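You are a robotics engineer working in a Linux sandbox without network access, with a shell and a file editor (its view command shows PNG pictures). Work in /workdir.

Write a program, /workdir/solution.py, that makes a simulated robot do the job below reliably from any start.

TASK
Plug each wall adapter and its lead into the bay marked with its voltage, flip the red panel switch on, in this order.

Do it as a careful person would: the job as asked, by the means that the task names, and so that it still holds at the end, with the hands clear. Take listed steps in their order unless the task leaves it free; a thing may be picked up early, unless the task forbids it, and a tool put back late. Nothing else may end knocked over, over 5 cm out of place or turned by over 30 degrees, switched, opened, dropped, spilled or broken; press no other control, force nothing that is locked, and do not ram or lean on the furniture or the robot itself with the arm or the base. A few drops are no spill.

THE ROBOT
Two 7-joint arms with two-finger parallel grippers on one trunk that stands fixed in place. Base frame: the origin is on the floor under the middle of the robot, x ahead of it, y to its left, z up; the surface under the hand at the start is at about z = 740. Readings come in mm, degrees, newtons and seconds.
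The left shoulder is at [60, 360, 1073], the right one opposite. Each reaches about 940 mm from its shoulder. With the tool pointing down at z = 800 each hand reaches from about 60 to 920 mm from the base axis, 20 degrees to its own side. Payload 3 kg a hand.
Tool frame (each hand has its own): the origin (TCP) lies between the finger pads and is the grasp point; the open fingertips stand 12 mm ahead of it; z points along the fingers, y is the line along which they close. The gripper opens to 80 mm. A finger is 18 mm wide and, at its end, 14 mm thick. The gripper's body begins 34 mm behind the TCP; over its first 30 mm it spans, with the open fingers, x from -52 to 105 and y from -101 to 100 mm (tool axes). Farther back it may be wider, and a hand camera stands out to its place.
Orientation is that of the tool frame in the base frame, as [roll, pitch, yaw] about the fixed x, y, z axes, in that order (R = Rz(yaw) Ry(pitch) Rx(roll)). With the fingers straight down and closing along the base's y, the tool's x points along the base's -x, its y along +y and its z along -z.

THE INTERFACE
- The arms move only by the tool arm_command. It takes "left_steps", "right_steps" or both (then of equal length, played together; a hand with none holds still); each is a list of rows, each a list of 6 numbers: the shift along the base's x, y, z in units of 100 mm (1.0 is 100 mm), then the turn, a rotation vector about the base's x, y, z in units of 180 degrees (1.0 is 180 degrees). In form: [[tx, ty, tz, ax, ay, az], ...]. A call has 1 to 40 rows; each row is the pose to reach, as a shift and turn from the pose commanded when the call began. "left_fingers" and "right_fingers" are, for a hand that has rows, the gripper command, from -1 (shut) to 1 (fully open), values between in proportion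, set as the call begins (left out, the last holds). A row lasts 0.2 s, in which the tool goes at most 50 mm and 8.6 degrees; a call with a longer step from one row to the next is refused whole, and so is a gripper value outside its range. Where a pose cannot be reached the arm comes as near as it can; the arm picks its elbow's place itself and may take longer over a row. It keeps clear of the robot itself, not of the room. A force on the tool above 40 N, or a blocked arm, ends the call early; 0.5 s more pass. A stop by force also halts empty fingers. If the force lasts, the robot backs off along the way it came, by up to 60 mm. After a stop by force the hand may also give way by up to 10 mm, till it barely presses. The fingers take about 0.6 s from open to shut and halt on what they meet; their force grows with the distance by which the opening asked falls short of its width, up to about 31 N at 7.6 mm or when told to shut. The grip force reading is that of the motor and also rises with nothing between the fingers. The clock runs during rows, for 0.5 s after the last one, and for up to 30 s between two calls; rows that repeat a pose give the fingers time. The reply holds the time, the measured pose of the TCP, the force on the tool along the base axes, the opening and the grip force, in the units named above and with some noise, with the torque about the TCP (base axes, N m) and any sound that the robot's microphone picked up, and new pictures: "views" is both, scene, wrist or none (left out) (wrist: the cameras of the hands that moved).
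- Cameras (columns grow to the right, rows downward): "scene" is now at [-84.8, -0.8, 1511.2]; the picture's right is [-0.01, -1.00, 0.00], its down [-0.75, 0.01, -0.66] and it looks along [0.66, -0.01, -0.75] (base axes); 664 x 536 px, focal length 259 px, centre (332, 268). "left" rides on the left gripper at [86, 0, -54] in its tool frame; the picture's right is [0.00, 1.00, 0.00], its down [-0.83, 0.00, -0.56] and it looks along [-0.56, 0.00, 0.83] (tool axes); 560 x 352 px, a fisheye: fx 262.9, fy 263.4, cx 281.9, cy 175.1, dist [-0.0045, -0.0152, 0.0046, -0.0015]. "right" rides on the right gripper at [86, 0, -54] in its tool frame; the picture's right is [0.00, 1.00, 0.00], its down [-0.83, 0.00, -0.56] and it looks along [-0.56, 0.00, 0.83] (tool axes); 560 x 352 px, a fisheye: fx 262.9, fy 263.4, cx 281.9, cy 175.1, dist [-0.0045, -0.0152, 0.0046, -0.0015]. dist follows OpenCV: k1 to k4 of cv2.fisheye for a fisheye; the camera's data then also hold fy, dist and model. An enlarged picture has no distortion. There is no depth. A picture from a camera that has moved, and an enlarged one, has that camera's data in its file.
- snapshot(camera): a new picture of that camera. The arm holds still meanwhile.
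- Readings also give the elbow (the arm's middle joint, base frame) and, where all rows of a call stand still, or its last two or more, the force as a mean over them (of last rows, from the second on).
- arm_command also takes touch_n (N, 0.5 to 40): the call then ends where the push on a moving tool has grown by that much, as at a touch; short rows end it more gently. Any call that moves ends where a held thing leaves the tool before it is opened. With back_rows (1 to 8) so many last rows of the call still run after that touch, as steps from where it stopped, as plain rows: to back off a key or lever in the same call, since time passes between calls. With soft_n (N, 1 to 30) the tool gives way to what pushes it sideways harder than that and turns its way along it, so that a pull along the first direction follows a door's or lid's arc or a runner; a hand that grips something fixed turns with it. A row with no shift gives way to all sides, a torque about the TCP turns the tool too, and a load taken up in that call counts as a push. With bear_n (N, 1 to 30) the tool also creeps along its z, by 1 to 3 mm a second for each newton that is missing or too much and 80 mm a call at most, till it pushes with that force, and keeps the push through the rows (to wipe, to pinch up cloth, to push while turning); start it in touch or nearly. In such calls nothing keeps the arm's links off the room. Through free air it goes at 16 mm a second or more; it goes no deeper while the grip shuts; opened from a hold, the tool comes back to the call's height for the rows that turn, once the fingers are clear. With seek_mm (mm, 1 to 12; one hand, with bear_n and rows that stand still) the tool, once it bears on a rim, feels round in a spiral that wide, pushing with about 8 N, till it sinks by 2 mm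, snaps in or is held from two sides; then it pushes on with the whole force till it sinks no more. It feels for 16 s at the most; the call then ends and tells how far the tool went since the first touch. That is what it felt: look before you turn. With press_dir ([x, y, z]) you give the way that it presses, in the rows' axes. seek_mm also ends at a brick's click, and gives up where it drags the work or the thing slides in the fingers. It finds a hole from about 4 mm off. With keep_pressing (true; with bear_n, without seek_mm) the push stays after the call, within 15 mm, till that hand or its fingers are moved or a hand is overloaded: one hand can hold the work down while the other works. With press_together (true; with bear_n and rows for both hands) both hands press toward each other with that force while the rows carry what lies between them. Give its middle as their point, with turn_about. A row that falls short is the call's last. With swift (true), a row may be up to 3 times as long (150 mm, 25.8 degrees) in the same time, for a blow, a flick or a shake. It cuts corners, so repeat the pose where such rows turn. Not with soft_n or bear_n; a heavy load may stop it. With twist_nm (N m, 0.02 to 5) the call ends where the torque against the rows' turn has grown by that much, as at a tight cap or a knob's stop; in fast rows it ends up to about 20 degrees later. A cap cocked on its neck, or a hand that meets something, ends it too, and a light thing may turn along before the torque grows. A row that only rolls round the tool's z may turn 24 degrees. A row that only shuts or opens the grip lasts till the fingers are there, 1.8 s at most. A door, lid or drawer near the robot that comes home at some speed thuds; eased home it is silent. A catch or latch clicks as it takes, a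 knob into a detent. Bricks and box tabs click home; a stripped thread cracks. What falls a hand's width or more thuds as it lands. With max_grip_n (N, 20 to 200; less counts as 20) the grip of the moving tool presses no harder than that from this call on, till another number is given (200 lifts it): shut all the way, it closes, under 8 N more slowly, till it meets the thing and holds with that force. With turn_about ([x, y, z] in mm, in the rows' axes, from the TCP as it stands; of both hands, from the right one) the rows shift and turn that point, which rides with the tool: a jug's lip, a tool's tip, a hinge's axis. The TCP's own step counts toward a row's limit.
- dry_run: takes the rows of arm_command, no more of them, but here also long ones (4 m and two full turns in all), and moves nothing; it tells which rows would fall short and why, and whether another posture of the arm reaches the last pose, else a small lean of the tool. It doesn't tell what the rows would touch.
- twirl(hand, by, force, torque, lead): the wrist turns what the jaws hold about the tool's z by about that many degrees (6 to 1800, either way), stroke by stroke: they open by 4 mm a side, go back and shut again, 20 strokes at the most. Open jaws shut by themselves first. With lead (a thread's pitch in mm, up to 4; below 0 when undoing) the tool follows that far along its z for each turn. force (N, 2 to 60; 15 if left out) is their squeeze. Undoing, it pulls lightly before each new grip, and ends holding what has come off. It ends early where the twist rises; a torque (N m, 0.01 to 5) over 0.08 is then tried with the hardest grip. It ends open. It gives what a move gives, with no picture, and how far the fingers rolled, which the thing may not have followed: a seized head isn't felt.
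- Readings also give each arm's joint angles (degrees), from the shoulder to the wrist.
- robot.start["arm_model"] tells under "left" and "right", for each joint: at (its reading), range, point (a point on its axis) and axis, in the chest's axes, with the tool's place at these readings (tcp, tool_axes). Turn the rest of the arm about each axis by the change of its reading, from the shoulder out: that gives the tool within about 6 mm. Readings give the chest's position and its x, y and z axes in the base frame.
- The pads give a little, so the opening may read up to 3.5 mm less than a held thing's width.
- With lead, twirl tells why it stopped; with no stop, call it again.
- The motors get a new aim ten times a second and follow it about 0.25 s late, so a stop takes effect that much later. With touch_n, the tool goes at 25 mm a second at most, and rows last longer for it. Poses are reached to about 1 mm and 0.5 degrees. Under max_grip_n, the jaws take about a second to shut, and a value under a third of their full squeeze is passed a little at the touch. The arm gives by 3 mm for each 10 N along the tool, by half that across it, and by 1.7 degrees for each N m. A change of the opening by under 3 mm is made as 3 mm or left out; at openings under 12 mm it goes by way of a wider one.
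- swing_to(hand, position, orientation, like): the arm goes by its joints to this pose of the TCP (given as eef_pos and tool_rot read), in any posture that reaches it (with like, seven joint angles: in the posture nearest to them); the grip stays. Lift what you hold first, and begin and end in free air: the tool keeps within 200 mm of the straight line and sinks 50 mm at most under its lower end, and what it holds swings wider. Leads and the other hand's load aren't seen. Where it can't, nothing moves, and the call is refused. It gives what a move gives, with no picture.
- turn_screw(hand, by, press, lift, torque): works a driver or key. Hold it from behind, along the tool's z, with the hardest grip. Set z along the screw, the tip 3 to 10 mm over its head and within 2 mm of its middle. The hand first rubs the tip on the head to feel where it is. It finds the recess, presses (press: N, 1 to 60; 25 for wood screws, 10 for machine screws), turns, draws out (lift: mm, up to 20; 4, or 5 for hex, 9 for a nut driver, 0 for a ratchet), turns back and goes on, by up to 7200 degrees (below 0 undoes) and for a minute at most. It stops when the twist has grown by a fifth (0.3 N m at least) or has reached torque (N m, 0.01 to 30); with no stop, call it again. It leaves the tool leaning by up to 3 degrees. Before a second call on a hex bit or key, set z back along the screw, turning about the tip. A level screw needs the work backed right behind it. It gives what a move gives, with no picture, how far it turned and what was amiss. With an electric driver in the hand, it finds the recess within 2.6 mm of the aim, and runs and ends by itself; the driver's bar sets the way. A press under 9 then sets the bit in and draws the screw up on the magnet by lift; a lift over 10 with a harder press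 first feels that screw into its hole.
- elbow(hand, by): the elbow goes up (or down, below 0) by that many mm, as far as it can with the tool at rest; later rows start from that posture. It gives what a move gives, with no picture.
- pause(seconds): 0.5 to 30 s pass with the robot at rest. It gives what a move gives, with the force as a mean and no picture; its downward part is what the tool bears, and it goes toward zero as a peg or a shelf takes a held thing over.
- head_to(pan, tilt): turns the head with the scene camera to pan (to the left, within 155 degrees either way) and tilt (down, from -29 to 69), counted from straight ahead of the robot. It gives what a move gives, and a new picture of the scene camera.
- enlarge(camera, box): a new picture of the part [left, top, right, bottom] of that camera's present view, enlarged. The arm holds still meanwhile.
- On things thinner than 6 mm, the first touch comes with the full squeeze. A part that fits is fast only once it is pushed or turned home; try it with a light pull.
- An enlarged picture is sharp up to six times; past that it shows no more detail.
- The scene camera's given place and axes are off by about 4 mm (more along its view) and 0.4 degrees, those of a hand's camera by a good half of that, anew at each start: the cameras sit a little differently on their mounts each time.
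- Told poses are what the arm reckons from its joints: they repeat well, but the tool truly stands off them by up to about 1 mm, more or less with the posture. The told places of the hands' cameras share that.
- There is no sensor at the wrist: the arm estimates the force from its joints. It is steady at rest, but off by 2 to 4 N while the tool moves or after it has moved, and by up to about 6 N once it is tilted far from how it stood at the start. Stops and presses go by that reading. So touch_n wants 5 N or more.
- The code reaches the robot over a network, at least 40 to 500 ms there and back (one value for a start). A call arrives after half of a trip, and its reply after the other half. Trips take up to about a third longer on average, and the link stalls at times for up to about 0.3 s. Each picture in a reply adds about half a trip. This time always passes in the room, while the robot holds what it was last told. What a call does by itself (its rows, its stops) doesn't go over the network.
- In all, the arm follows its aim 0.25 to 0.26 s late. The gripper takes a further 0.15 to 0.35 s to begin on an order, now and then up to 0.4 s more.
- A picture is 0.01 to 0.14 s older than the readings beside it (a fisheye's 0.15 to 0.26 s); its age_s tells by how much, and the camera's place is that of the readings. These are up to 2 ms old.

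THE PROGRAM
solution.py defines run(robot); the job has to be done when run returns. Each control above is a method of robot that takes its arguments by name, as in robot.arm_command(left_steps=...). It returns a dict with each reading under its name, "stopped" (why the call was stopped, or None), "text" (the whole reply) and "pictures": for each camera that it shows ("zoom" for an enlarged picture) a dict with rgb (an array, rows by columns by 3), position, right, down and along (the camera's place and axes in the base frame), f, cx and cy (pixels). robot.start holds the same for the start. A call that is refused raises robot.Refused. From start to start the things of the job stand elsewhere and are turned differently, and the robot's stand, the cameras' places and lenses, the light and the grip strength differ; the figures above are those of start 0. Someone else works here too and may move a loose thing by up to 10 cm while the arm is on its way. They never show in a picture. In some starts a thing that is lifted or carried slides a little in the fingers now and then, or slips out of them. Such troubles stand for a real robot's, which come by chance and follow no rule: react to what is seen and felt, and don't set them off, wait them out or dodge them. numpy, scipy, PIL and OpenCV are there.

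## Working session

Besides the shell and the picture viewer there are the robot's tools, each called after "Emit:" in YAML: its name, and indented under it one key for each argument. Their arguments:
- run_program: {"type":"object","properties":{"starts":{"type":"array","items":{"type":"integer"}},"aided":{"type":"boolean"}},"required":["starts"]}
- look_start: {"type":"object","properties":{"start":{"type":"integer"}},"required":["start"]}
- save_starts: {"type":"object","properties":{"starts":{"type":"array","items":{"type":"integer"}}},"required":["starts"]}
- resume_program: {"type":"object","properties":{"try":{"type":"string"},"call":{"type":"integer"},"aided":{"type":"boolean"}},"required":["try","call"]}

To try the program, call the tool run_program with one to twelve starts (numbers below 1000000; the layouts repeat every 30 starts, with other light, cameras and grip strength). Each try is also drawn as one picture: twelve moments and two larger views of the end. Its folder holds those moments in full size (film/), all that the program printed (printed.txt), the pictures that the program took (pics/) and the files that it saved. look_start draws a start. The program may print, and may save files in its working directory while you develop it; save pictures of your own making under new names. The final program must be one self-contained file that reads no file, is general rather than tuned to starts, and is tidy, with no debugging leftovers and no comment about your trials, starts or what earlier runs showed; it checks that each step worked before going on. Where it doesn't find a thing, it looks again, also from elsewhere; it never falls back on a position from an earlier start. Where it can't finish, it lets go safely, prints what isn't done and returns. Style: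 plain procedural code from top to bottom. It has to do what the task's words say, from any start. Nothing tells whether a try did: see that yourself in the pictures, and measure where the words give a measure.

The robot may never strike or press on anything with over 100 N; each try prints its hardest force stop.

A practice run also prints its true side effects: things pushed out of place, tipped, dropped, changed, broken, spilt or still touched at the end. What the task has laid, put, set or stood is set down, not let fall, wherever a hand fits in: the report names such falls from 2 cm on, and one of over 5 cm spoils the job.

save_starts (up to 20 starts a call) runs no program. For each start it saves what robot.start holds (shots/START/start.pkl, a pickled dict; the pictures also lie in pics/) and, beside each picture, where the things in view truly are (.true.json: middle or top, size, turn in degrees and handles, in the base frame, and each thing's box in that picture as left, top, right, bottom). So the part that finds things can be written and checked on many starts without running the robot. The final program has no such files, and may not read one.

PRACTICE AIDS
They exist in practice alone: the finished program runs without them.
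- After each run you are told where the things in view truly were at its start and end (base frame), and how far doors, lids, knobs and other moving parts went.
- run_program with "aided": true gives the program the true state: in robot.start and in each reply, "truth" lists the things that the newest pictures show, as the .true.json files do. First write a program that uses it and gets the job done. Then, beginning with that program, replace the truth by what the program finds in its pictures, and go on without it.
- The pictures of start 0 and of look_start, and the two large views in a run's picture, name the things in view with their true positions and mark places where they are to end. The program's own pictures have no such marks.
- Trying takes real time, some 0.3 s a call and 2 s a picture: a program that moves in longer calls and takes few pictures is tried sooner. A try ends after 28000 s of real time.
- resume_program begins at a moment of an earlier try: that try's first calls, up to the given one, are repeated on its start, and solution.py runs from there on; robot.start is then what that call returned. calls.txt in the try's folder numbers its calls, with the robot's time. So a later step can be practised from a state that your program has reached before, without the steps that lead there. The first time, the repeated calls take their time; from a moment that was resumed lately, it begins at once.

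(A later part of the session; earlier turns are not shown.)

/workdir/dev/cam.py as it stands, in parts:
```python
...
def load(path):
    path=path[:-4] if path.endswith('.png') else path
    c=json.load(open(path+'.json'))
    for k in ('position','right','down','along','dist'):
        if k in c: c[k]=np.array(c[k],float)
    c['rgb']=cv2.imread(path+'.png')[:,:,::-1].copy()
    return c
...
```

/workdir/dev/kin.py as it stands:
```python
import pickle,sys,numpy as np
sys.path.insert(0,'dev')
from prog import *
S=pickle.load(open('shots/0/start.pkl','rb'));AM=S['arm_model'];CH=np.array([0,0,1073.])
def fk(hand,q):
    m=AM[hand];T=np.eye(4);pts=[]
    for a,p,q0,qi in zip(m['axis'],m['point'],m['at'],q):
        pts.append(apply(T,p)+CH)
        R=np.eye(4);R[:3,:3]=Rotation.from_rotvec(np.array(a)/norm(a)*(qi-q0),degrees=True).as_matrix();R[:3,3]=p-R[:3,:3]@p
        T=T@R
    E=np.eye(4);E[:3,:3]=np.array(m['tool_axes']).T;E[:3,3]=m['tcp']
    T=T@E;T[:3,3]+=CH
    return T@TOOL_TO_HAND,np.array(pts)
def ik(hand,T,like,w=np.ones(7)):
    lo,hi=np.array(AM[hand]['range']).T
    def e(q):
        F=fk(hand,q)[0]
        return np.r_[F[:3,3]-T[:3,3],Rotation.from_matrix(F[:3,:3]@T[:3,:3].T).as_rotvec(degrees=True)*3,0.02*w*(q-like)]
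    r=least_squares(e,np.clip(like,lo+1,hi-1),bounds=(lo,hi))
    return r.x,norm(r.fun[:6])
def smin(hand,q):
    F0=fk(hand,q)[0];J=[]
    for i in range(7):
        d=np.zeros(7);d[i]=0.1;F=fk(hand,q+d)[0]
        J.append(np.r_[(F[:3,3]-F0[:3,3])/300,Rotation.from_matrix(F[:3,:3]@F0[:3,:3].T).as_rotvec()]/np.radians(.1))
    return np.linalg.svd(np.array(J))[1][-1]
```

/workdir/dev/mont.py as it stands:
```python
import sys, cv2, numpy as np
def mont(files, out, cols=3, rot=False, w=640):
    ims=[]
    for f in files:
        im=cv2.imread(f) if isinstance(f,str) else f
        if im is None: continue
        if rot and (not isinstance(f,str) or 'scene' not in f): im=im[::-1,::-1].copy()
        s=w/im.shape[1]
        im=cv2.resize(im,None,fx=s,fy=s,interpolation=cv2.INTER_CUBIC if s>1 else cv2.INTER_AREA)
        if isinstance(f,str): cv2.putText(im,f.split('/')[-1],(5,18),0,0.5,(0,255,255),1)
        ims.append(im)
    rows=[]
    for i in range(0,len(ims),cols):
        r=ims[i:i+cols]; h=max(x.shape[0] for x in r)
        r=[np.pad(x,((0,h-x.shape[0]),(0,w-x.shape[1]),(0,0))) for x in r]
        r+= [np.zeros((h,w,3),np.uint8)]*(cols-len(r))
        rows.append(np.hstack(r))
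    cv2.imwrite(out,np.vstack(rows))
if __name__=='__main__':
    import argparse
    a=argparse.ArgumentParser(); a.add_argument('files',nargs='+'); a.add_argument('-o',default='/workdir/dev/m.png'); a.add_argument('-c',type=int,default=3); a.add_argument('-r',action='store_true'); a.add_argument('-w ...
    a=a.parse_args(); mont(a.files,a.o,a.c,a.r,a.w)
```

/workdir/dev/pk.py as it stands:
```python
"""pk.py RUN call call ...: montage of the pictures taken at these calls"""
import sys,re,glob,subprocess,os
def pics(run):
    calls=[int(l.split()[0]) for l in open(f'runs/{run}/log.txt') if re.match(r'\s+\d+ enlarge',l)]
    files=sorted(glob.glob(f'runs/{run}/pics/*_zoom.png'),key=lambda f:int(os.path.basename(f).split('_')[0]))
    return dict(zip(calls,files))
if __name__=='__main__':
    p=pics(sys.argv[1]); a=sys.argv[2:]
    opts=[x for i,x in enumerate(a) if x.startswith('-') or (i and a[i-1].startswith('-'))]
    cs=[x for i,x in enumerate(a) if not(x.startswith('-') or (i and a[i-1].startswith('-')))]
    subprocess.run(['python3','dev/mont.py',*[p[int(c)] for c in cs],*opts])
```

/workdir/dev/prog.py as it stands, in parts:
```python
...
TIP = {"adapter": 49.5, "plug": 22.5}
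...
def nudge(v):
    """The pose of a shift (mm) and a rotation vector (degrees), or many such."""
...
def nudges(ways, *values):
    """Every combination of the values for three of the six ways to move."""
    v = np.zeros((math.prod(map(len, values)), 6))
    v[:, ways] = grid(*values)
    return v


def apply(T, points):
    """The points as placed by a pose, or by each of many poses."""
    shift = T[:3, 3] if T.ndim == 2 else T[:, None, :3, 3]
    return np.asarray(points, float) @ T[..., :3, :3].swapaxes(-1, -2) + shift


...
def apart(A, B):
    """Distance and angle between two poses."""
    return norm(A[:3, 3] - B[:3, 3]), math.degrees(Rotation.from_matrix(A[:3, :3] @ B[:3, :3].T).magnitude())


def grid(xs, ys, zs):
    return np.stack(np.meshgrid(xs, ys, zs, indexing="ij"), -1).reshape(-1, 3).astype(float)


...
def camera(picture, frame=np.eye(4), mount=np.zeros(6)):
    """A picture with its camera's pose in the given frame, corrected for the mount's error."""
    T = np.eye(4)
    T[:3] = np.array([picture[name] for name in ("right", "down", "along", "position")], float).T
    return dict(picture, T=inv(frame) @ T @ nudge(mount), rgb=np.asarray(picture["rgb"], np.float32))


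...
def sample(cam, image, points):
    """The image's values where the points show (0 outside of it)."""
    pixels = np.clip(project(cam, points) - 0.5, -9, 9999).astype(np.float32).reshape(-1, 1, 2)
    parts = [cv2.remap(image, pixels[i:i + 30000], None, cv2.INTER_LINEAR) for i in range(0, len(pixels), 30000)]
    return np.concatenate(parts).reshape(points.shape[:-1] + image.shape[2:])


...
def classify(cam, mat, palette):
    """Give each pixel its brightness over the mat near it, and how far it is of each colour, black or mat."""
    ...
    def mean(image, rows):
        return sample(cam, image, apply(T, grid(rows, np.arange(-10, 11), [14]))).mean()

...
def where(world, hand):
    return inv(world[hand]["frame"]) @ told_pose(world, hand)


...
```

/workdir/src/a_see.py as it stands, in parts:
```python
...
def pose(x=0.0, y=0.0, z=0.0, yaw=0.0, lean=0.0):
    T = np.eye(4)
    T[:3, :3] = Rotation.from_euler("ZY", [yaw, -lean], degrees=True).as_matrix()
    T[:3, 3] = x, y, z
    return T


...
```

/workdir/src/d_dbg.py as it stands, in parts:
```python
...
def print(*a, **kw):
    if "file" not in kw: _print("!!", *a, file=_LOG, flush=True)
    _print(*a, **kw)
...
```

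```bash
cd /workdir && cat > dev/t14.py <<'E'
from kin import *
import itertools
np.set_printoptions(linewidth=200,suppress=True)
for like in ([-35,45,50,130,-105,40,-75],[-45,55,60,125,-100,55,-75]):
  like=np.array(like,float);print(like)
  for x,y,yaw,lean in [(300,0,0,25),(300,360,0,25),(300,500,0,25),(430,0,0,30),(430,200,0,30),(430,360,0,30),(430,500,0,30),(550,-60,0,30),(550,360,0,30),(550,500,0,30),(720,-60,0,30),(720,360,0,30),(720,500,0,30),(500,360,45,46),(500,360,-45,46),(500,0,45,46),(500,0,-45,46),(500,500,-45,30),(500,500,45,30),(500,200,0,0),(500,200,90,25),(500,200,-90,25),(500,200,150,25)]:
    q,e=ik('left',pose(x,y,756,yaw,lean),like);p=fk('left',q)[1]
    print((x,y,yaw,lean),q.round(),round(e,1),'smin %.2f'%smin('left',q),'elbow',p[3].round(),'wrist',p[4].round())
for q in ([14, 36, 5, 145, 8, -32, -185],[19, 33, -9, 123, 12, 5, -178],[-27, 47, 44, 125, -111, 30, -79],[-3, -9, -2, 141, 6, 22, -191]): print(q,smin('left',np.array(q,float)))
E
python3 dev/t14.py
```

```text
[ -35.   45.   50.  130. -105.   40.  -75.]
(300, 0, 0, 25) [  -9.   49.   61.  144. -108.   57.  -43.] 0.0 smin 0.46 elbow [ 332.  329. 1251.] wrist [271.  60. 971.]
(300, 360, 0, 25) [ -85.   30.   55.  170. -162.   31.  -56.] 0.0 smin 0.31 elbow [ 146.  554. 1321.] wrist [257. 433. 964.]
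(300, 500, 0, 25) [-112.   37.   49.  158. -164.   13.  -87.] 0.0 smin 0.35 elbow [  31.  601. 1291.] wrist [217. 588. 946.]
(430, 0, 0, 30) [ -12.   51.   56.  132. -113.   54.  -54.] 0.0 smin 0.45 elbow [ 344.  352. 1234.] wrist [372.  71. 961.]
(430, 200, 0, 30) [ -45.   42.   56.  151. -133.   43.  -54.] 0.0 smin 0.39 elbow [ 281.  486. 1278.] wrist [371. 271. 961.]
(430, 360, 0, 30) [ -73.   39.   53.  153. -151.   29.  -63.] 0.0 smin 0.36 elbow [ 193.  569. 1286.] wrist [361. 439. 955.]
(430, 500, 0, 30) [ -90.   43.   48.  143. -156.   15.  -80.] 0.0 smin 0.33 elbow [ 119.  616. 1267.] wrist [339. 587. 943.]
(550, -60, 0, 30) [  -5.   61.   52.  108. -106.   52.  -70.] 0.0 smin 0.44 elbow [ 365.  321. 1182.] wrist [472.  23. 950.]
(550, 360, 0, 30) [ -58.   45.   46.  133. -136.   23.  -76.] 0.0 smin 0.29 elbow [ 249.  553. 1256.] wrist [465. 445. 946.]
(550, 500, 0, 30) [ -69.   46.   39.  126. -138.   10.  -88.] 0.0 smin 0.24 elbow [ 206.  595. 1246.] wrist [449. 588. 937.]
(720, -60, 0, 30) [ -0.  76.  51.  75. -98.  49. -96.] 0.0 smin 0.36 elbow [ 379.  297. 1101.] wrist [608.  27. 930.]
(720, 360, 0, 30) [ -44.   58.   41.  105. -105.   21. -107.] 0.0 smin 0.24 elbow [ 315.  530. 1185.] wrist [594. 444. 922.]
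(720, 500, 0, 30) [ -57.   62.   41.  102.  -96.   16. -130.] 0.0 smin 0.21 elbow [ 274.  588. 1167.] wrist [568. 568. 907.]
(500, 360, 45, 46) [ -43.   37.   46.  146. -123.   62.  -27.] 0.0 smin 0.47 elbow [ 273.  475. 1293.] wrist [406. 321. 957.]
(500, 360, -45, 46) [ -80.   67.   50.  128. -161.   -3. -115.] 0.0 smin 0.39 elbow [ 178.  655. 1149.] wrist [432. 540. 873.]
(500, 0, 45, 46) [  7.  57.  48. 110. -92.  83. -28.] 0.0 smin 0.50 elbow [ 344.  263. 1202.] wrist [403. -38. 955.]
(500, 0, -45, 46) [ -28.   65.   55.  124. -157.   30.  -80.] 0.0 smin 0.38 elbow [ 363.  444. 1162.] wrist [464. 159. 911.]
(500, 500, -45, 30) [ -61.   48.   27.  115. -150.  -22. -115.] 0.0 smin 0.29 elbow [ 230.  591. 1229.] wrist [460. 652. 916.]
(500, 500, 45, 30) [ -64.   35.   41.  140. -125.   33.  -49.] 0.0 smin 0.33 elbow [ 209.  546. 1296.] wrist [416. 509. 964.]
(500, 200, 0, 0) [ -48.   54.   59.  134.  -79.   45. -110.] 0.0 smin 0.41 elbow [ 300.  520. 1225.] wrist [471. 283. 963.]
(500, 200, 90, 25) [-25.  45.  50. 127. -71.  61. -14.] 0.0 smin 0.49 elbow [ 322.  414. 1261.] wrist [479. 190. 980.]
(500, 200, -90, 25) [ -15.   48.   22.  109. -161.  -27. -107.] 0.0 smin 0.34 elbow [ 343.  401. 1230.] wrist [584. 310. 933.]
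(500, 200, 150, 25) [-26.  47.  46. 120. -43.  62.  21.] 0.0 smin 0.47 elbow [ 328.  424. 1249.] wrist [527. 221. 978.]
[ -45.   55.   60.  125. -100.   55.  -75.]
(300, 0, 0, 25) [ -16.   60.   66.  144. -112.   68.  -46.] 0.0 smin 0.51 elbow [ 359.  365. 1204.] wrist [268.  64. 969.]
(300, 360, 0, 25) [ -92.   36.   56.  171. -159.   33.  -66.] 0.0 smin 0.32 elbow [ 119.  586. 1301.] wrist [244. 441. 959.]
(300, 500, 0, 25) [-112.   38.   49.  158. -163.   14.  -88.] 0.0 smin 0.36 elbow [  29.  602. 1290.] wrist [215. 588. 945.]
(430, 0, 0, 30) [ -19.   61.   62.  133. -117.   63.  -58.] 0.0 smin 0.50 elbow [ 362.  389. 1194.] wrist [367.  74. 959.]
(430, 200, 0, 30) [ -54.   52.   61.  152. -134.   51.  -63.] 0.0 smin 0.42 elbow [ 278.  539. 1237.] wrist [362. 278. 956.]
(430, 360, 0, 30) [ -81.   46.   56.  154. -148.   34.  -74.] 0.0 smin 0.38 elbow [ 169.  606. 1258.] wrist [348. 445. 948.]
(430, 500, 0, 30) [ -95.   46.   50.  144. -151.   17.  -89.] 0.0 smin 0.33 elbow [ 100.  630. 1253.] wrist [328. 588. 936.]
(550, -60, 0, 30) [ -11.   68.   59.  109. -112.   59.  -73.] 0.0 smin 0.48 elbow [ 377.  347. 1151.] wrist [469.  24. 949.]
(550, 360, 0, 30) [ -67.   52.   53.  135. -133.   30.  -85.] 0.0 smin 0.33 elbow [ 229.  592. 1228.] wrist [453. 448. 939.]
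(550, 500, 0, 30) [ -76.   50.   45.  127. -132.   14.  -98.] 0.0 smin 0.25 elbow [ 185.  618. 1230.] wrist [435. 587. 929.]
(720, -60, 0, 30) [  -4.   80.   58.   75. -104.   53.  -97.] 0.0 smin 0.37 elbow [ 383.  310. 1084.] wrist [607.  27. 930.]
(720, 360, 0, 30) [ -52.   65.   50.  106. -110.   29. -111.] 0.0 smin 0.29 elbow [ 301.  564. 1157.] wrist [589. 442. 919.]
(720, 500, 0, 30) [ -64.   68.   49.  102. -101.   23. -132.] 0.0 smin 0.25 elbow [ 256.  612. 1142.] wrist [566. 566. 906.]
(500, 360, 45, 46) [ -55.   46.   56.  147. -127.   71.  -32.] 0.0 smin 0.47 elbow [ 266.  531. 1260.] wrist [398. 324. 953.]
(500, 360, -45, 46) [ -80.   67.   50.  128. -159.   -3. -119.] 0.0 smin 0.38 elbow [ 176.  656. 1147.] wrist [429. 541. 870.]
(500, 0, 45, 46) [  1.  64.  56. 110. -98.  91. -29.] 0.0 smin 0.51 elbow [ 362.  287. 1173.] wrist [402. -37. 955.]
(500, 0, -45, 46) [ -32.   71.   58.  125. -155.   33.  -88.] 0.0 smin 0.39 elbow [ 362.  469. 1133.] wrist [458. 166. 902.]
(500, 500, -45, 30) [ -62.   48.   28.  114. -153.  -22. -113.] 0.0 smin 0.30 elbow [ 229.  593. 1228.] wrist [463. 652. 918.]
(500, 500, 45, 30) [ -78.   44.   53.  141. -125.   42.  -56.] 0.0 smin 0.38 elbow [ 176.  595. 1267.] wrist [405. 508. 960.]
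(500, 200, 0, 0) [ -53.   63.   64.  133.  -85.   53. -108.] 0.0 smin 0.46 elbow [ 297.  554. 1187.] wrist [473. 284. 963.]
(500, 200, 90, 25) [-34.  54.  59. 127. -78.  71. -11.] 0.0 smin 0.51 elbow [ 332.  457. 1226.] wrist [483. 191. 980.]
(500, 200, -90, 25) [ -16.   48.   24.  108. -163.  -27. -104.] 0.0 smin 0.35 elbow [ 344.  404. 1229.] wrist [585. 307. 935.]
(500, 200, 150, 25) [-33.  53.  54. 119. -51.  67.  25.] 0.0 smin 0.47 elbow [ 333.  457. 1223.] wrist [532. 225. 977.]
[14, 36, 5, 145, 8, -32, -185] 0.3107297900796913
[19, 33, -9, 123, 12, 5, -178] 0.2730472846794174
[-27, 47, 44, 125, -111, 30, -79] 0.3017426814987481
[-3, -9, -2, 141, 6, 22, -191] 0.27283647982673087
```

```bash
cd /workdir && cat > dev/t15.py <<'E'
from kin import *
np.set_printoptions(linewidth=200,suppress=True)
def manifold(hand,T,q,n=60):
    out=[]
    def e(q):
        F=fk(hand,q)[0]
        return np.r_[(F[:3,3]-T[:3,3])/5,Rotation.from_matrix(F[:3,:3]@T[:3,:3].T).as_rotvec(degrees=True)]
    last=None
    for i in range(n):
        for _ in range(3):
            r=e(q);J=np.array([(e(q+d*.01)-r)/.01 for d in np.eye(7)]).T
            q=q-np.linalg.pinv(J)@r
        out.append(q)
        v=np.linalg.svd(J)[2][-1]
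        if last is None: v*=-np.sign(v[0])
        elif v@last<0: v=-v
        last=v;q=q+15*v
    return out
lo,hi=np.array(AM['left']['range']).T
for x,y,yaw,lean in [(430,500,0,30),(550,400,0,30),(480,400,-30,30),(620,400,0,30)]:
    T=pose(x,y,756,yaw,lean);print((x,y,yaw,lean))
    q,_=ik('left',T,np.array([40,40,-30,130,30,-20,-200.]))
    for q in manifold('left',T,q,36)[::2]:
        p=fk('left',q)[1];print('   ',q.round(),'margin',np.minimum(q-lo,hi-q).min().round(),'smin %.2f'%smin('left',q),p[3].round(),p[4].round())
E
python3 dev/t15.py
```

```text
(430, 500, 0, 30)
    [ -53.   37.   21.  162.   -8.  -41. -211.] margin -8.0 smin 0.33 [ 236.  542. 1280.] [261. 455. 898.]
    [ -67.   42.   36.  162.    5.  -41. -227.] margin -18.0 smin 0.37 [ 208.  578. 1265.] [275. 436. 905.]
    [ -78.   50.   49.  161.   20.  -43. -245.] margin -36.0 smin 0.35 [ 179.  616. 1237.] [295. 420. 917.]
    [ -87.   61.   59.  159.   33.  -48. -265.] margin -56.0 smin 0.32 [ 146.  653. 1188.] [319. 412. 931.]
    [ -95.   77.   66.  156.   41.  -57. -284.] margin -75.0 smin 0.32 [ 108.  681. 1112.] [345. 415. 946.]
    [-101.   95.   70.  152.   44.  -69. -302.] margin -93.0 smin 0.36 [  74.  681. 1015.] [366. 425. 958.]
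    [-108.  115.   73.  150.   43.  -81. -318.] margin -109.0 smin 0.43 [ 52. 646. 915.] [383. 441. 968.]
    [-114.  135.   74.  147.   37.  -92. -335.] margin -126.0 smin 0.38 [ 49. 580. 832.] [396. 463. 975.]
    [-122.  154.   73.  144.   29. -101. -353.] margin -144.0 smin 0.26 [ 65. 500. 778.] [402. 489. 979.]
    [-138.  168.   64.  143.   21. -107. -367.] margin -158.0 smin 0.23 [ 87. 435. 756.] [402. 510. 979.]
    [-159.  173.   46.  142.   17. -108. -373.] margin -164.0 smin 0.35 [ 99. 408. 752.] [401. 520. 978.]
    [-180.  175.   25.  142.   15. -109. -376.] margin -167.0 smin 0.48 [106. 395. 752.] [400. 524. 978.]
    [-202.  175.    5.  142.   14. -109. -378.] margin -169.0 smin 0.56 [110. 387. 751.] [399. 527. 977.]
    [-223.  175.  -16.  142.   13. -110. -380.] margin -171.0 smin 0.53 [114. 379. 751.] [398. 530. 977.]
    [-245.  174.  -37.  142.   11. -110. -383.] margin -174.0 smin 0.42 [119. 370. 752.] [397. 534. 976.]
    [-266.  171.  -57.  141.    9. -111. -387.] margin -178.0 smin 0.28 [129. 353. 754.] [394. 540. 975.]
    [-286.  163.  -71.  141.    2. -111. -398.] margin -189.0 smin 0.22 [154. 315. 763.] [387. 554. 970.]
    [-297.  147.  -74.  141.   -9. -110. -416.] margin -207.0 smin 0.32 [200. 259. 796.] [369. 573. 960.]
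(550, 400, 0, 30)
    [ -11.   36.    4.  147.   -3.  -33. -185.] margin -0.0 smin 0.32 [ 310.  401. 1279.] [371. 392. 892.]
    [ -24.   38.   20.  147.   11.  -34. -202.] margin -1.0 smin 0.33 [ 305.  437. 1275.] [376. 367. 895.]
    [ -36.   42.   34.  146.   25.  -36. -220.] margin -11.0 smin 0.32 [ 300.  477. 1261.] [388. 343. 902.]
    [ -47.   50.   47.  143.   38.  -41. -239.] margin -30.0 smin 0.31 [ 294.  523. 1232.] [407. 325. 912.]
    [ -57.   63.   59.  140.   46.  -49. -257.] margin -48.0 smin 0.31 [ 282.  575. 1179.] [429. 314. 926.]
    [ -65.   80.   68.  137.   48.  -61. -274.] margin -65.0 smin 0.36 [ 261.  616. 1099.] [452. 312. 939.]
    [ -71.   99.   75.  133.   45.  -74. -291.] margin -82.0 smin 0.42 [ 236.  626. 1004.] [473. 318. 951.]
    [ -74.  119.   82.  130.   39.  -85. -307.] margin -98.0 smin 0.47 [212. 600. 912.] [492. 329. 962.]
    [ -75.  138.   91.  128.   30.  -94. -323.] margin -114.0 smin 0.41 [194. 546. 840.] [508. 348. 971.]
    [ -71.  154.  104.  126.   20. -100. -340.] margin -131.0 smin 0.32 [186. 479. 796.] [518. 370. 977.]
    [ -58.  165.  122.  125.   12. -103. -352.] margin -143.0 smin 0.35 [186. 428. 780.] [522. 387. 979.]
    [ -39.  169.  144.  125.    7. -103. -358.] margin -149.0 smin 0.46 [187. 400. 775.] [523. 397. 979.]
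    [ -19.  171.  166.  125.    5. -104. -362.] margin -153.0 smin 0.55 [189. 383. 774.] [523. 403. 979.]
    [   1.  171.  187.  125.    2. -104. -365.] margin -156.0 smin 0.57 [190. 368. 774.] [522. 408. 979.]
    [  21.  170.  209.  125.   -0. -104. -369.] margin -160.0 smin 0.49 [192. 352. 774.] [522. 414. 979.]
    [  40.  167.  231.  125.   -4. -104. -375.] margin -166.0 smin 0.38 [195. 329. 778.] [520. 422. 978.]
    [  56.  158.  251.  125.  -11. -103. -385.] margin -176.0 smin 0.31 [204. 288. 789.] [516. 437. 975.]
    [  63.  144.  266.  126.  -21.  -99. -400.] margin -191.0 smin 0.37 [222. 227. 822.] [505. 457. 969.]
(480, 400, -30, 30)
    [ -30.   35.    6.  153.  -41.  -33. -196.] margin -0.0 smin 0.23 [ 280.  476. 1284.] [315. 468. 893.]
    [ -43.   36.   21.  155.  -28.  -29. -212.] margin -3.0 smin 0.26 [ 261.  511. 1282.] [311. 444. 898.]
    [ -54.   39.   34.  157.  -11.  -27. -229.] margin -20.0 smin 0.32 [ 245.  539. 1274.] [314. 419. 907.]
    [ -62.   44.   45.  157.    7.  -27. -248.] margin -39.0 smin 0.39 [ 232.  564. 1261.] [325. 396. 919.]
    [ -69.   50.   55.  156.   26.  -29. -267.] margin -58.0 smin 0.35 [ 221.  590. 1240.] [343. 378. 933.]
    [ -75.   59.   63.  153.   43.  -34. -287.] margin -78.0 smin 0.28 [ 208.  620. 1203.] [368. 368. 948.]
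    [ -80.   73.   69.  149.   54.  -43. -306.] margin -97.0 smin 0.26 [ 189.  653. 1138.] [394. 368. 961.]
    [ -85.   91.   74.  146.   58.  -57. -322.] margin -113.0 smin 0.32 [ 164.  668. 1042.] [416. 375. 970.]
    [ -90.  112.   78.  143.   55.  -73. -336.] margin -127.0 smin 0.40 [141. 647. 939.] [433. 386. 976.]
    [ -93.  132.   82.  140.   49.  -87. -350.] margin -141.0 smin 0.42 [128. 590. 851.] [448. 401. 979.]
    [ -96.  152.   86.  137.   40.  -99. -365.] margin -156.0 smin 0.28 [127. 510. 791.] [460. 421. 979.]
    [ -94.  170.   96.  135.   29. -107. -381.] margin -172.0 smin 0.14 [138. 429. 764.] [468. 444. 976.]
    [ -78.  176.  114.  134.   24. -110. -388.] margin -179.0 smin 0.24 [145. 397. 760.] [469. 454. 974.]
    [ -57.  178.  136.  134.   23. -110. -390.] margin -181.0 smin 0.40 [147. 389. 760.] [469. 456. 974.]
    [ -36.  178.  157.  133.   22. -111. -391.] margin -182.0 smin 0.53 [148. 385. 760.] [470. 458. 973.]
    [ -15.  178.  178.  133.   22. -111. -391.] margin -182.0 smin 0.58 [149. 382. 760.] [470. 459. 973.]
    [   6.  178.  200.  133.   21. -111. -392.] margin -183.0 smin 0.52 [150. 379. 760.] [470. 460. 973.]
    [  27.  178.  221.  133.   21. -111. -393.] margin -184.0 smin 0.39 [151. 375. 760.] [470. 461. 972.]
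(620, 400, 0, 30)
    [  -9.   39.    4.  135.   -2.  -24. -184.] margin 9.0 smin 0.30 [ 321.  396. 1266.] [441. 393. 891.]
    [ -18.   40.   16.  135.   15.  -25. -203.] margin 6.0 smin 0.29 [ 319.  420. 1262.] [447. 365. 895.]
    [ -27.   43.   28.  133.   31.  -27. -223.] margin -14.0 smin 0.26 [ 318.  447. 1253.] [461. 340. 903.]
    [ -36.   49.   41.  130.   46.  -31. -242.] margin -33.0 smin 0.23 [ 317.  482. 1234.] [481. 322. 915.]
    [ -46.   59.   53.  126.   55.  -40. -261.] margin -52.0 smin 0.24 [ 312.  529. 1194.] [505. 313. 928.]
    [ -55.   74.   65.  122.   57.  -52. -277.] margin -68.0 smin 0.30 [ 300.  575. 1127.] [526. 313. 941.]
    [ -61.   92.   76.  119.   53.  -65. -292.] margin -83.0 smin 0.37 [ 282.  597. 1040.] [545. 318. 952.]
    [ -64.  111.   86.  116.   45.  -77. -306.] margin -97.0 smin 0.43 [264. 585. 953.] [562. 329. 961.]
    [ -62.  129.   98.  113.   35.  -87. -321.] margin -112.0 smin 0.44 [249. 545. 882.] [576. 345. 970.]
    [ -56.  144.  113.  111.   25.  -94. -336.] margin -127.0 smin 0.41 [242. 492. 836.] [586. 364. 975.]
    [ -43.  154.  133.  110.   16.  -97. -347.] margin -138.0 smin 0.44 [240. 444. 814.] [591. 381. 978.]
    [ -26.  159.  154.  109.    9.  -98. -356.] margin -147.0 smin 0.50 [241. 409. 805.] [592. 394. 979.]
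    [  -8.  160.  176.  109.    3.  -99. -363.] margin -154.0 smin 0.53 [242. 380. 803.] [593. 404. 979.]
    [  10.  160.  199.  109.   -2.  -99. -370.] margin -161.0 smin 0.51 [245. 353. 804.] [592. 415. 979.]
    [  28.  156.  220.  109.   -8.  -98. -377.] margin -168.0 smin 0.45 [250. 320. 810.] [589. 426. 977.]
    [  42.  148.  241.  110.  -17.  -96. -388.] margin -179.0 smin 0.41 [258. 278. 827.] [584. 442. 974.]
    [  51.  135.  258.  112.  -28.  -92. -402.] margin -193.0 smin 0.43 [273. 228. 864.] [573. 459. 968.]
    [  53.  118.  271.  114.  -39.  -84. -418.] margin -209.0 smin 0.46 [293. 185. 926.] [557. 474. 959.]
```

```bash
cd /workdir && cat >> dev/kin.py <<'E'
def manifold(hand,T,q,n=60,sign=1,step=12):
    out=[]
    def e(q):
        F=fk(hand,q)[0]
        return np.r_[(F[:3,3]-T[:3,3])/5,Rotation.from_matrix(F[:3,:3]@T[:3,:3].T).as_rotvec(degrees=True)]
    last=None
    for i in range(n):
        for _ in range(3):
            r=e(q);J=np.array([(e(q+d*.01)-r)/.01 for d in np.eye(7)]).T
            q=q-np.linalg.pinv(J)@r
        out.append(q)
        v=np.linalg.svd(J)[2][-1]
        if last is None: v*=-np.sign(v[0])*sign
        elif v@last<0: v=-v
        last=v;q=q+step*v
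    return out
E
cat > dev/t15.py <<'E'
from kin import *
np.set_printoptions(linewidth=200,suppress=True)
lo,hi=np.array(AM['left']['range']).T
for x,y,yaw,lean in [(430,500,0,30),(450,400,0,30),(480,400,-30,30),(480,500,-30,30),(620,400,0,30),(350,200,0,25)]:
    T=pose(x,y,756,yaw,lean);print((x,y,yaw,lean))
    q,_=ik('left',T,np.array([-55,55,60,125,-120,45,-75.]))
    for q in manifold('left',T,q,5,-1,18)[:0:-1]+manifold('left',T,q,5,1,18):
        p=fk('left',q)[1];print('   ',q.round(),'margin',np.minimum(q-lo,hi-q).min().round(),'smin %.2f'%smin('left',q),p[3].round(),p[4].round())
E
python3 dev/t15.py
```

```text
(430, 500, 0, 30)
    [ -65.   30.   35.  141. -186.   11.  -31.] margin -22.0 smin 0.27 [ 195.  536. 1313.] [392. 546. 973.]
    [ -72.   33.   39.  141. -178.   11.  -45.] margin -14.0 smin 0.30 [ 178.  559. 1303.] [381. 562. 967.]
    [ -79.   36.   43.  142. -169.   12.  -58.] margin -5.0 smin 0.32 [ 159.  581. 1292.] [367. 575. 959.]
    [ -86.   40.   46.  142. -161.   13.  -71.] margin 3.0 smin 0.33 [ 136.  603. 1278.] [351. 583. 949.]
    [ -93.   45.   49.  144. -154.   16.  -85.] margin 10.0 smin 0.33 [ 109.  623. 1260.] [333. 588. 939.]
    [-100.   50.   52.  145. -147.   19.  -98.] margin 17.0 smin 0.33 [  77.  642. 1236.] [316. 587. 929.]
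    [-107.   57.   55.  147. -142.   24. -110.] margin 22.0 smin 0.34 [  40.  658. 1205.] [300. 582. 920.]
    [-114.   66.   57.  149. -138.   31. -122.] margin 25.0 smin 0.35 [  -1.  668. 1163.] [286. 575. 912.]
    [-121.   75.   58.  151. -136.   38. -132.] margin 23.0 smin 0.37 [ -43.  667. 1113.] [275. 565. 906.]
(450, 400, 0, 30)
    [ -45.   27.   30.  145. -170.   17.  -31.] margin -6.0 smin 0.28 [ 236.  476. 1323.] [412. 445. 973.]
    [ -55.   30.   37.  145. -164.   18.  -42.] margin 0.0 smin 0.30 [ 224.  507. 1314.] [403. 459. 968.]
    [ -65.   34.   44.  146. -158.   20.  -54.] margin 6.0 smin 0.32 [ 208.  539. 1302.] [391. 471. 961.]
    [ -74.   39.   49.  148. -153.   23.  -66.] margin 11.0 smin 0.34 [ 188.  574. 1284.] [378. 480. 953.]
    [ -82.   46.   54.  149. -148.   28.  -78.] margin 16.0 smin 0.36 [ 161.  609. 1259.] [363. 486. 945.]
    [ -90.   54.   57.  151. -145.   33.  -89.] margin 19.0 smin 0.37 [ 129.  641. 1224.] [348. 488. 936.]
    [ -98.   63.   59.  152. -143.   39. -100.] margin 21.0 smin 0.38 [  91.  667. 1179.] [333. 487. 927.]
    [-105.   73.   60.  154. -142.   46. -111.] margin 20.0 smin 0.40 [  50.  682. 1124.] [319. 482. 920.]
    [-111.   84.   59.  156. -143.   54. -121.] margin 15.0 smin 0.42 [  10.  683. 1064.] [307. 475. 913.]
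(480, 400, -30, 30)
    [ -57.   39.   41.  132. -192.    1.  -44.] margin -28.0 smin 0.31 [ 240.  536. 1281.] [468. 477. 967.]
    [ -60.   41.   42.  132. -182.    1.  -58.] margin -18.0 smin 0.33 [ 233.  551. 1273.] [463. 496. 959.]
    [ -63.   42.   42.  132. -171.    1.  -72.] margin -7.0 smin 0.33 [ 226.  566. 1265.] [452. 513. 949.]
    [ -67.   44.   42.  133. -161.    2.  -86.] margin 3.0 smin 0.31 [ 216.  580. 1257.] [439. 525. 938.]
    [ -71.   46.   43.  135. -151.    3. -100.] margin 13.0 smin 0.29 [ 203.  596. 1248.] [422. 533. 928.]
    [ -75.   49.   45.  137. -141.    6. -114.] margin 23.0 smin 0.27 [ 186.  614. 1235.] [404. 537. 918.]
    [ -81.   53.   48.  139. -133.   10. -127.] margin 31.0 smin 0.25 [ 164.  634. 1217.] [386. 536. 909.]
    [ -88.   59.   52.  141. -127.   16. -138.] margin 33.0 smin 0.26 [ 134.  656. 1190.] [370. 531. 903.]
    [ -96.   67.   56.  143. -123.   24. -148.] margin 31.0 smin 0.29 [  98.  675. 1151.] [357. 524. 898.]
(480, 500, -30, 30)
    [ -73.   46.   46.  124. -202.   -9.  -49.] margin -38.0 smin 0.34 [ 197.  598. 1249.] [467. 584. 964.]
    [ -73.   47.   43.  123. -190.   -9.  -62.] margin -26.0 smin 0.38 [ 196.  601. 1246.] [460. 602. 956.]
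    [ -73.   47.   41.  123. -178.   -9.  -76.] margin -14.0 smin 0.37 [ 193.  604. 1244.] [449. 616. 946.]
    [ -73.   47.   38.  123. -166.   -9.  -89.] margin -2.0 smin 0.33 [ 191.  607. 1243.] [435. 627. 936.]
    [ -73.   47.   36.  125. -155.   -9. -103.] margin 9.0 smin 0.29 [ 187.  609. 1242.] [419. 634. 926.]
    [ -74.   47.   35.  126. -143.   -8. -116.] margin 21.0 smin 0.24 [ 182.  612. 1241.] [401. 637. 916.]
    [ -75.   47.   34.  129. -132.   -8. -129.] margin 25.0 smin 0.19 [ 175.  616. 1240.] [382. 635. 907.]
    [ -78.   47.   35.  132. -120.   -6. -143.] margin 27.0 smin 0.15 [ 164.  622. 1238.] [364. 628. 900.]
    [ -83.   49.   38.  135. -111.   -2. -155.] margin 31.0 smin 0.11 [ 146.  632. 1231.] [349. 618. 895.]
(620, 400, 0, 30)
    [ -29.   41.   17.  114. -141.    3.  -58.] margin 23.0 smin 0.19 [ 306.  466. 1260.] [557. 474. 959.]
    [ -36.   42.   24.  116. -133.    7.  -70.] margin 31.0 smin 0.19 [ 296.  491. 1256.] [543. 482. 951.]
    [ -45.   45.   32.  118. -128.   11.  -80.] margin 36.0 smin 0.20 [ 284.  521. 1247.] [529. 487. 943.]
    [ -54.   49.   40.  121. -125.   17.  -90.] margin 39.0 smin 0.23 [ 268.  555. 1232.] [517. 488. 936.]
    [ -63.   56.   49.  122. -123.   24.  -98.] margin 41.0 smin 0.28 [ 248.  591. 1207.] [506. 487. 929.]
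    [ -71.   64.   56.  124. -124.   32. -106.] margin 35.0 smin 0.33 [ 225.  625. 1171.] [496. 485. 923.]
    [ -78.   74.   62.  126. -125.   41. -113.] margin 25.0 smin 0.38 [ 199.  651. 1124.] [486. 481. 918.]
    [ -83.   85.   67.  127. -128.   50. -120.] margin 14.0 smin 0.43 [ 172.  667. 1068.] [478. 476. 913.]
    [ -88.   97.   70.  129. -132.   58. -128.] margin 2.0 smin 0.48 [ 146.  668. 1008.] [470. 470. 908.]
(350, 200, 0, 25)
    [ -16.   22.   37.  157. -134.   28.  -31.] margin 17.0 smin 0.30 [ 247.  362. 1341.] [331. 245. 975.]
    [ -28.   26.   46.  158. -132.   32.  -37.] margin 16.0 smin 0.33 [ 255.  397. 1332.] [326. 253. 973.]
    [ -39.   32.   55.  159. -131.   38.  -44.] margin 15.0 smin 0.35 [ 263.  440. 1316.] [320. 261. 970.]
    [ -49.   40.   60.  161. -131.   45.  -52.] margin 13.0 smin 0.36 [ 268.  491. 1288.] [312. 269. 967.]
    [ -57.   50.   64.  162. -132.   53.  -60.] margin 12.0 smin 0.38 [ 266.  545. 1247.] [303. 276. 963.]
    [ -64.   61.   65.  164. -134.   62.  -68.] margin 10.0 smin 0.41 [ 254.  593. 1194.] [293. 281. 958.]
    [ -71.   73.   64.  165. -138.   71.  -76.] margin 9.0 smin 0.41 [ 233.  631. 1133.] [282. 285. 953.]
    [ -77.   83.   61.  166. -142.   79.  -84.] margin 8.0 smin 0.38 [ 202.  654. 1070.] [271. 287. 948.]
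    [ -84.   94.   57.  168. -148.   85.  -92.] margin 5.0 smin 0.36 [ 163.  663. 1008.] [259. 288. 942.]
```

```bash
cd /workdir && grep -o "stopped in row[^]]*" runs/008_start0/log.txt | sed 's/[0-9]\+/N/g' | sort | uniq -c; cat runs/008_start0/pics/052_zoom.json; cat > dev/pairs.py <<'E'
"""pairs of pictures at grip time and after the carry, from the logs"""
import re,json,pickle,sys
sys.path.insert(0,'dev')
from prog import *
from pk import pics
from PIL import Image
def P(s):
    v=[float(x) for x in re.findall(r'-?\d+\.\d+',s)]
    T=np.eye(4);T[:3,3]=v[:3];T[:3,:3]=Rotation.from_euler('ZYX',[v[3],-v[4],v[5]],degrees=True).as_matrix();return T
def loadpic(f):
    j=json.load(open(f[:-4]+'.json'));j['rgb']=np.array(Image.open(f).convert('RGB'))
    return j
NAMES=['19','15','12','9','5']
def pairs(run):
    p=pics(run);S=pickle.load(open(f'runs/{run}/states.pkl','rb'));cal=S['cal'];pal=S['states'][0][1]['palette']
    out=[]
    for l in open(f'runs/{run}/log.txt'):
        m=re.match(r'\s+(\d+) t\d+ \w+ (.) (\(.*?\))',l)
        if m: hand={'l':'left','r':'right'}[m[2]];H=P(m[3])
        m=re.match(r'\s+(\d+) enlarge',l)
        if m: n=int(m[1])
        cam=lambda: classify(camera(loadpic(p[n]),cal[hand]['frame'],cal[hand]['mount']),cal[hand]['mat'],pal)
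        m=re.match(r'TAKEN (.)(\d+) (\(.*?\)) grip (\(.*?\))',l)
        if m: key=({'A':'adapter','P':'plug'}[m[1]],NAMES.index(m[2]));A=(n,cam(),P(m[3]),inv(H)@P(m[3]))
        if l.startswith('HOLD'): out.append(dict(run=run,key=key,n=(A[0],n),before=A[1],T0=A[2],held=A[3],after=cam(),H=H))
    return out
E
python3 -c "
import sys;sys.path.insert(0,'dev')
from pairs import *
r=sum((pairs(f'008_start{i}') for i in (0,1,3)),[])
for x in r:
    for c in ('before','after'): x[c]={k:v for k,v in x[c].items()}
print([(x['run'],x['key'],x['n']) for x in r]);pickle.dump(r,open('dev/pairs.pkl','wb'))"; rm dev/avg.pkl
```

```text
     13 stopped in row N (left hand): the force on the tool changed by as much as was asked; the commanded pose now lies on the row's line, as far along as the tool got"
      1 stopped in row N (left hand): the force on the tool passed its limit at N N (the readings are from after the stop); the commanded pose is now the measured one'
{"position": [598.5, 122.6, 840.3], "right": [-0.4723, -0.8815, -0.0017], "down": [-0.8701, 0.4658, 0.1612], "along": [-0.1413, 0.0776, -0.987], "f": 1093.0, "cx": 313.0, "cy": -112.4, "age_s": 0.202}[('008_start0', ('adapter', 4), (22, 24)), ('008_start0', ('plug', 4), (42, 44)), ('008_start0', ('plug', 4), (72, 74)), ('008_start0', ('plug', 4), (112, 114)), ('008_start1', ('adapter', 2), (35, 37)), ('008_start1', ('adapter', 2), (65, 67)), ('008_start1', ('plug', 2), (87, 89)), ('008_start1', ('plug', 2), (117, 119)), ('008_start1', ('plug', 2), (200, 202)), ('008_start1', ('plug', 2), (283, 285)), ('008_start1', ('plug', 2), (365, 367)), ('008_start1', ('plug', 2), (448, 450)), ('008_start1', ('adapter', 1), (493, 495)), ('008_start1', ('plug', 1), (512, 514)), ('008_start1', ('plug', 1), (542, 544)), ('008_start1',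 ('plug', 1), (614, 616)), ('008_start1', ('plug', 1), (654, 656)), ('008_start1', ('plug', 1), (697, 699)), ('008_start3', ('adapter', 2), (35, 37)), ('008_start3', ('plug', 2), (55, 57)), ('008_start3', ('plug', 2), (87, 89))]
```

```bash
cd /workdir && cat > dev/t16.py <<'E'
import sys,pickle,time
sys.path.insert(0,'dev')
from prog import *
from scipy.optimize import minimize
def edge_field(cam, blur):
    """Which way the picture's edges run at each pixel; faint ones count less."""
    grey = cv2.GaussianBlur(np.log(cam["rgb"].max(2) + 25), (0, 0), blur)
    slope = np.dstack(np.gradient(grey)) * blur
    return slope / (norm(slope, axis=2, keepdims=True) + 0.04)

def skin(kind, grip):
    """Points on the top of a held thing, clear of the fingers."""
    if kind == "adapter":
        return grid(np.arange(-34, 27, 0.6), np.arange(-19, 19, 0.6), [14])
    x, y, _ = grid(np.arange(-24, 24, 0.25), np.arange(-6.5, 6.6, 0.4), [0]).T
    radius = np.interp(x, [-22.5, -12.1, -12, 1.4, 1.5, 9.5, 9.6, 13, 13.1], [2.2, 3.2, 5.15, 5.15, 5.8, 5.8, 5.4, 5.4, 2.75])
    points = np.c_[x, y, np.sqrt(np.maximum(radius ** 2 - y ** 2, 0))]
    return points[np.abs(y) < np.minimum(radius + 0.7, np.where(x > grip[0, 3] + 13, 9, 4))]

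def follow_slide(before, T0, after, T, points):
    pixel = norm(T[:3, 3] - after["T"][:3, 3]) / after["f"]
    tries = nudges([0, 2, 4], np.arange(-10, 11, 1), np.arange(-10, 11, 2.5), np.arange(-24, 25, 4))
    for blur in (1.0, 0.5, 0.2):
        was = sample(before, edge_field(before, blur / pixel), apply(T0, points))
        strong = np.argsort(-norm(was, axis=1))[:1500 if blur<1 else 3000:1 if blur<1 else 10]
        field = edge_field(after, blur / pixel)
        def misfit(v):
            now = sample(after, field, apply(T @ nudge(v), points[strong]))
            return ((now - was[strong]) ** 2).sum(-1).mean(-1) + 1e-4 * ((v * [1, 0, 1, 0, 0.4, 0]) ** 2).sum(-1)
        if blur == 1.0:
            starts = [np.zeros(3), *tries[np.argsort(misfit(tries))[:3]][:, [0, 2, 4]]]
        fits = [minimize(lambda m: misfit(np.insert(m, [1, 2, 3], 0)), s, method="Nelder-Mead", options={"initial_simplex": s + np.r_[np.zeros((1, 3)), np.diag([1, 2, 4])] * blur, "xatol": 0.03, "fatol": 1e-3}) for s in starts]
        starts = [fit.x for fit in fits]
    best = min(fits, key=lambda fit: fit.fun)
    return best.fun, T @ nudge(np.insert(best.x, [1, 2, 3], 0))
if __name__=='__main__':
  rng=np.random.default_rng(0)
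  for r in pickle.load(open('dev/pairs.pkl','rb')):
    T=r['H']@r['held'];pts=skin(r['key'][0],inv(r['held']));s=''
    t=time.time()
    for k in range(3):
        v=np.zeros(6) if k==0 else rng.uniform(-1,1,6)*[6,0,6,0,15,0]
        f,F=follow_slide(r['before'],r['T0'],r['after'],T@nudge(v),pts)
        D=inv(T)@F;tip=apply(D,[TIP[r['key'][0]],0,0])-[TIP[r['key'][0]],0,0]
        s+=' | %.2f tip x %.2f z %.2f pitch %.1f'%(f,tip[0],tip[2],math.degrees(math.asin(D[2,0])))
    print(r['run'][4:],r['key'],r['n'],s,'%.1fs'%((time.time()-t)/3))
E
python3 dev/t16.py
```

```text
start0 ('adapter', 4) (22, 24)  | 0.42 tip x -0.81 z -2.22 pitch -1.1 | 0.43 tip x -0.86 z -2.40 pitch -1.2 | 0.42 tip x -0.81 z -2.25 pitch -1.1 0.3s
start0 ('plug', 4) (42, 44)  | 0.33 tip x -0.01 z -0.99 pitch 0.9 | 0.30 tip x 3.43 z 7.22 pitch 5.6 | 0.31 tip x 3.00 z 6.10 pitch 4.8 0.3s
start0 ('plug', 4) (72, 74)  | 0.37 tip x 1.98 z 7.76 pitch 11.7 | 0.37 tip x 2.32 z 8.91 pitch 13.5 | 0.37 tip x 1.98 z 7.76 pitch 11.7 0.3s
start0 ('plug', 4) (112, 114)  | 0.17 tip x -1.36 z -4.00 pitch -2.2 | 0.17 tip x -0.67 z -2.46 pitch -1.2 | 0.17 tip x -1.03 z -3.27 pitch -1.8 0.3s
start1 ('adapter', 2) (35, 37)  | 0.05 tip x 0.35 z 0.64 pitch 0.3 | 0.06 tip x 0.33 z 0.59 pitch 0.3 | 0.06 tip x 0.35 z 0.65 pitch 0.3 0.3s
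start1 ('adapter', 2) (65, 67)  | 0.60 tip x -2.12 z -4.72 pitch -2.7 | 0.61 tip x -2.13 z -4.74 pitch -2.7 | 0.61 tip x -2.12 z -4.71 pitch -2.7 0.3s
start1 ('plug', 2) (87, 89)  | 0.29 tip x -4.17 z -9.25 pitch -6.1 | 0.29 tip x -4.17 z -9.25 pitch -6.1 | 0.31 tip x -3.84 z -8.45 pitch -5.4 0.3s
start1 ('plug', 2) (117, 119)  | 0.35 tip x -0.01 z 1.09 pitch 0.4 | 0.35 tip x 0.12 z 1.37 pitch 0.5 | 0.35 tip x -0.18 z 0.65 pitch 0.0 0.3s
start1 ('plug', 2) (200, 202)  | 0.21 tip x 0.70 z 0.63 pitch 0.7 | 0.21 tip x 0.85 z 1.02 pitch 0.9 | 0.21 tip x 0.74 z 0.74 pitch 0.7 0.3s
start1 ('plug', 2) (283, 285)  | 0.09 tip x 0.25 z 0.08 pitch -0.0 | 0.10 tip x 0.21 z -0.00 pitch -0.1 | 0.10 tip x 0.38 z 0.42 pitch 0.2 0.3s
start1 ('plug', 2) (365, 367)  | 0.13 tip x 0.02 z -0.43 pitch -0.1 | 0.13 tip x 0.26 z 0.16 pitch 0.3 | 0.13 tip x 0.02 z -0.43 pitch -0.1 0.3s
start1 ('plug', 2) (448, 450)  | 0.13 tip x 1.20 z 1.39 pitch 1.0 | 0.13 tip x 1.05 z 1.02 pitch 0.7 | 0.13 tip x 1.25 z 1.53 pitch 1.0 0.4s
start1 ('adapter', 1) (493, 495)  | 0.35 tip x -0.78 z -0.84 pitch -0.4 | 0.36 tip x -0.78 z -0.82 pitch -0.3 | 0.37 tip x -0.78 z -0.82 pitch -0.3 0.3s
start1 ('plug', 1) (512, 514)  | 0.42 tip x -0.06 z 0.41 pitch 0.3 | 0.43 tip x 0.08 z 0.72 pitch 0.5 | 0.42 tip x 0.02 z 0.61 pitch 0.4 0.4s
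start1 ('plug', 1) (542, 544)  | 0.15 tip x 0.23 z 0.45 pitch 0.3 | 0.16 tip x 0.18 z 0.35 pitch 0.3 | 0.16 tip x 0.30 z 0.57 pitch 0.4 0.4s
start1 ('plug', 1) (614, 616)  | 0.40 tip x -3.92 z -8.44 pitch 1.9 | 0.38 tip x -4.80 z -10.83 pitch -4.8 | 0.40 tip x -3.75 z -8.01 pitch 2.2 0.3s
start1 ('plug', 1) (654, 656)  | 0.30 tip x -2.70 z -6.28 pitch -2.8 | 0.32 tip x 1.38 z 3.03 pitch 5.1 | 0.33 tip x -1.55 z -3.62 pitch 1.3 0.5s
start1 ('plug', 1) (697, 699)  | 0.23 tip x 0.36 z 1.36 pitch 0.8 | 0.23 tip x 0.56 z 1.82 pitch 1.1 | 0.23 tip x 0.26 z 1.14 pitch 0.7 0.3s
start3 ('adapter', 2) (35, 37)  | 0.55 tip x -2.08 z -7.36 pitch -3.7 | 0.56 tip x -2.08 z -7.36 pitch -3.7 | 0.56 tip x -2.10 z -7.45 pitch -3.8 0.3s
start3 ('plug', 2) (55, 57)  | 0.18 tip x -4.97 z -9.61 pitch -4.7 | 0.18 tip x -4.88 z -9.42 pitch -4.6 | 0.17 tip x -5.25 z -10.21 pitch -5.1 0.3s
start3 ('plug', 2) (87, 89)  | 0.23 tip x 0.46 z 0.76 pitch 0.6 | 0.23 tip x 0.41 z 0.65 pitch 0.6 | 0.23 tip x 0.03 z -0.20 pitch 0.1 0.3s
```

```bash
cd /workdir && python3 -c "
import sys,pickle;sys.path.insert(0,'dev')
from prog import *
np.set_printoptions(precision=2,suppress=True)
for r in pickle.load(open('dev/pairs.pkl','rb')):
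    a=inv(r['T0']@inv(r['held']))@r['before']['T'];b=inv(r['H'])@r['after']['T']
    print(r['n'],a[:3,3],b[:3,3],np.round(apart(a,b),2))
"
```

```text
(22, 24) [83.98 -2.84 55.98] [83.77 -2.53 55.96] [0.38 0.05]
(42, 44) [83.9  -2.76 55.88] [84.55 -2.53 56.45] [0.89 0.02]
(72, 74) [84.05 -2.8  56.15] [83.67 -2.28 56.2 ] [0.65 0.11]
(112, 114) [83.8  -2.56 56.23] [84.12 -2.6  55.97] [0.41 0.04]
(35, 37) [81.67 -0.86 56.48] [81.88 -0.83 56.36] [0.25 0.08]
(65, 67) [81.67 -0.91 56.32] [81.35 -0.4  56.53] [0.64 0.1 ]
(87, 89) [81.6  -0.63 56.36] [81.45 -1.08 56.65] [0.55 0.11]
(117, 119) [81.6  -0.68 55.9 ] [81.66 -1.03 56.66] [0.83 0.05]
(200, 202) [81.55 -0.89 56.52] [81.73 -0.81 56.32] [0.28 0.11]
(283, 285) [81.59 -0.43 56.38] [81.84 -0.34 56.48] [0.28 0.03]
(365, 367) [81.53 -0.7  56.6 ] [81.46 -0.9  56.31] [0.36 0.07]
(448, 450) [81.22 -0.83 56.63] [81.73 -0.93 56.3 ] [0.62 0.05]
(493, 495) [86.49 -0.31 54.14] [86.34 -0.57 54.6 ] [0.55 0.12]
(512, 514) [86.58 -0.26 54.41] [86.44 -0.57 54.37] [0.35 0.06]
(542, 544) [86.39 -0.23 54.39] [86.32 -0.6  54.42] [0.38 0.08]
(614, 616) [86.74 -0.07 54.22] [86.49 -0.47 54.  ] [0.53 0.25]
(654, 656) [86.41 -0.3  54.27] [86.57 -0.49 54.4 ] [0.29 0.2 ]
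(697, 699) [86.28 -0.33 54.09] [86.03 -0.38 54.33] [0.35 0.08]
(35, 37) [89.32  0.93 56.75] [89.56  1.79 56.15] [1.07 0.08]
(55, 57) [89.83  0.86 56.44] [89.16  1.28 56.64] [0.81 0.07]
(87, 89) [89.5   0.92 56.49] [89.61  0.93 56.55] [0.12 0.07]
```

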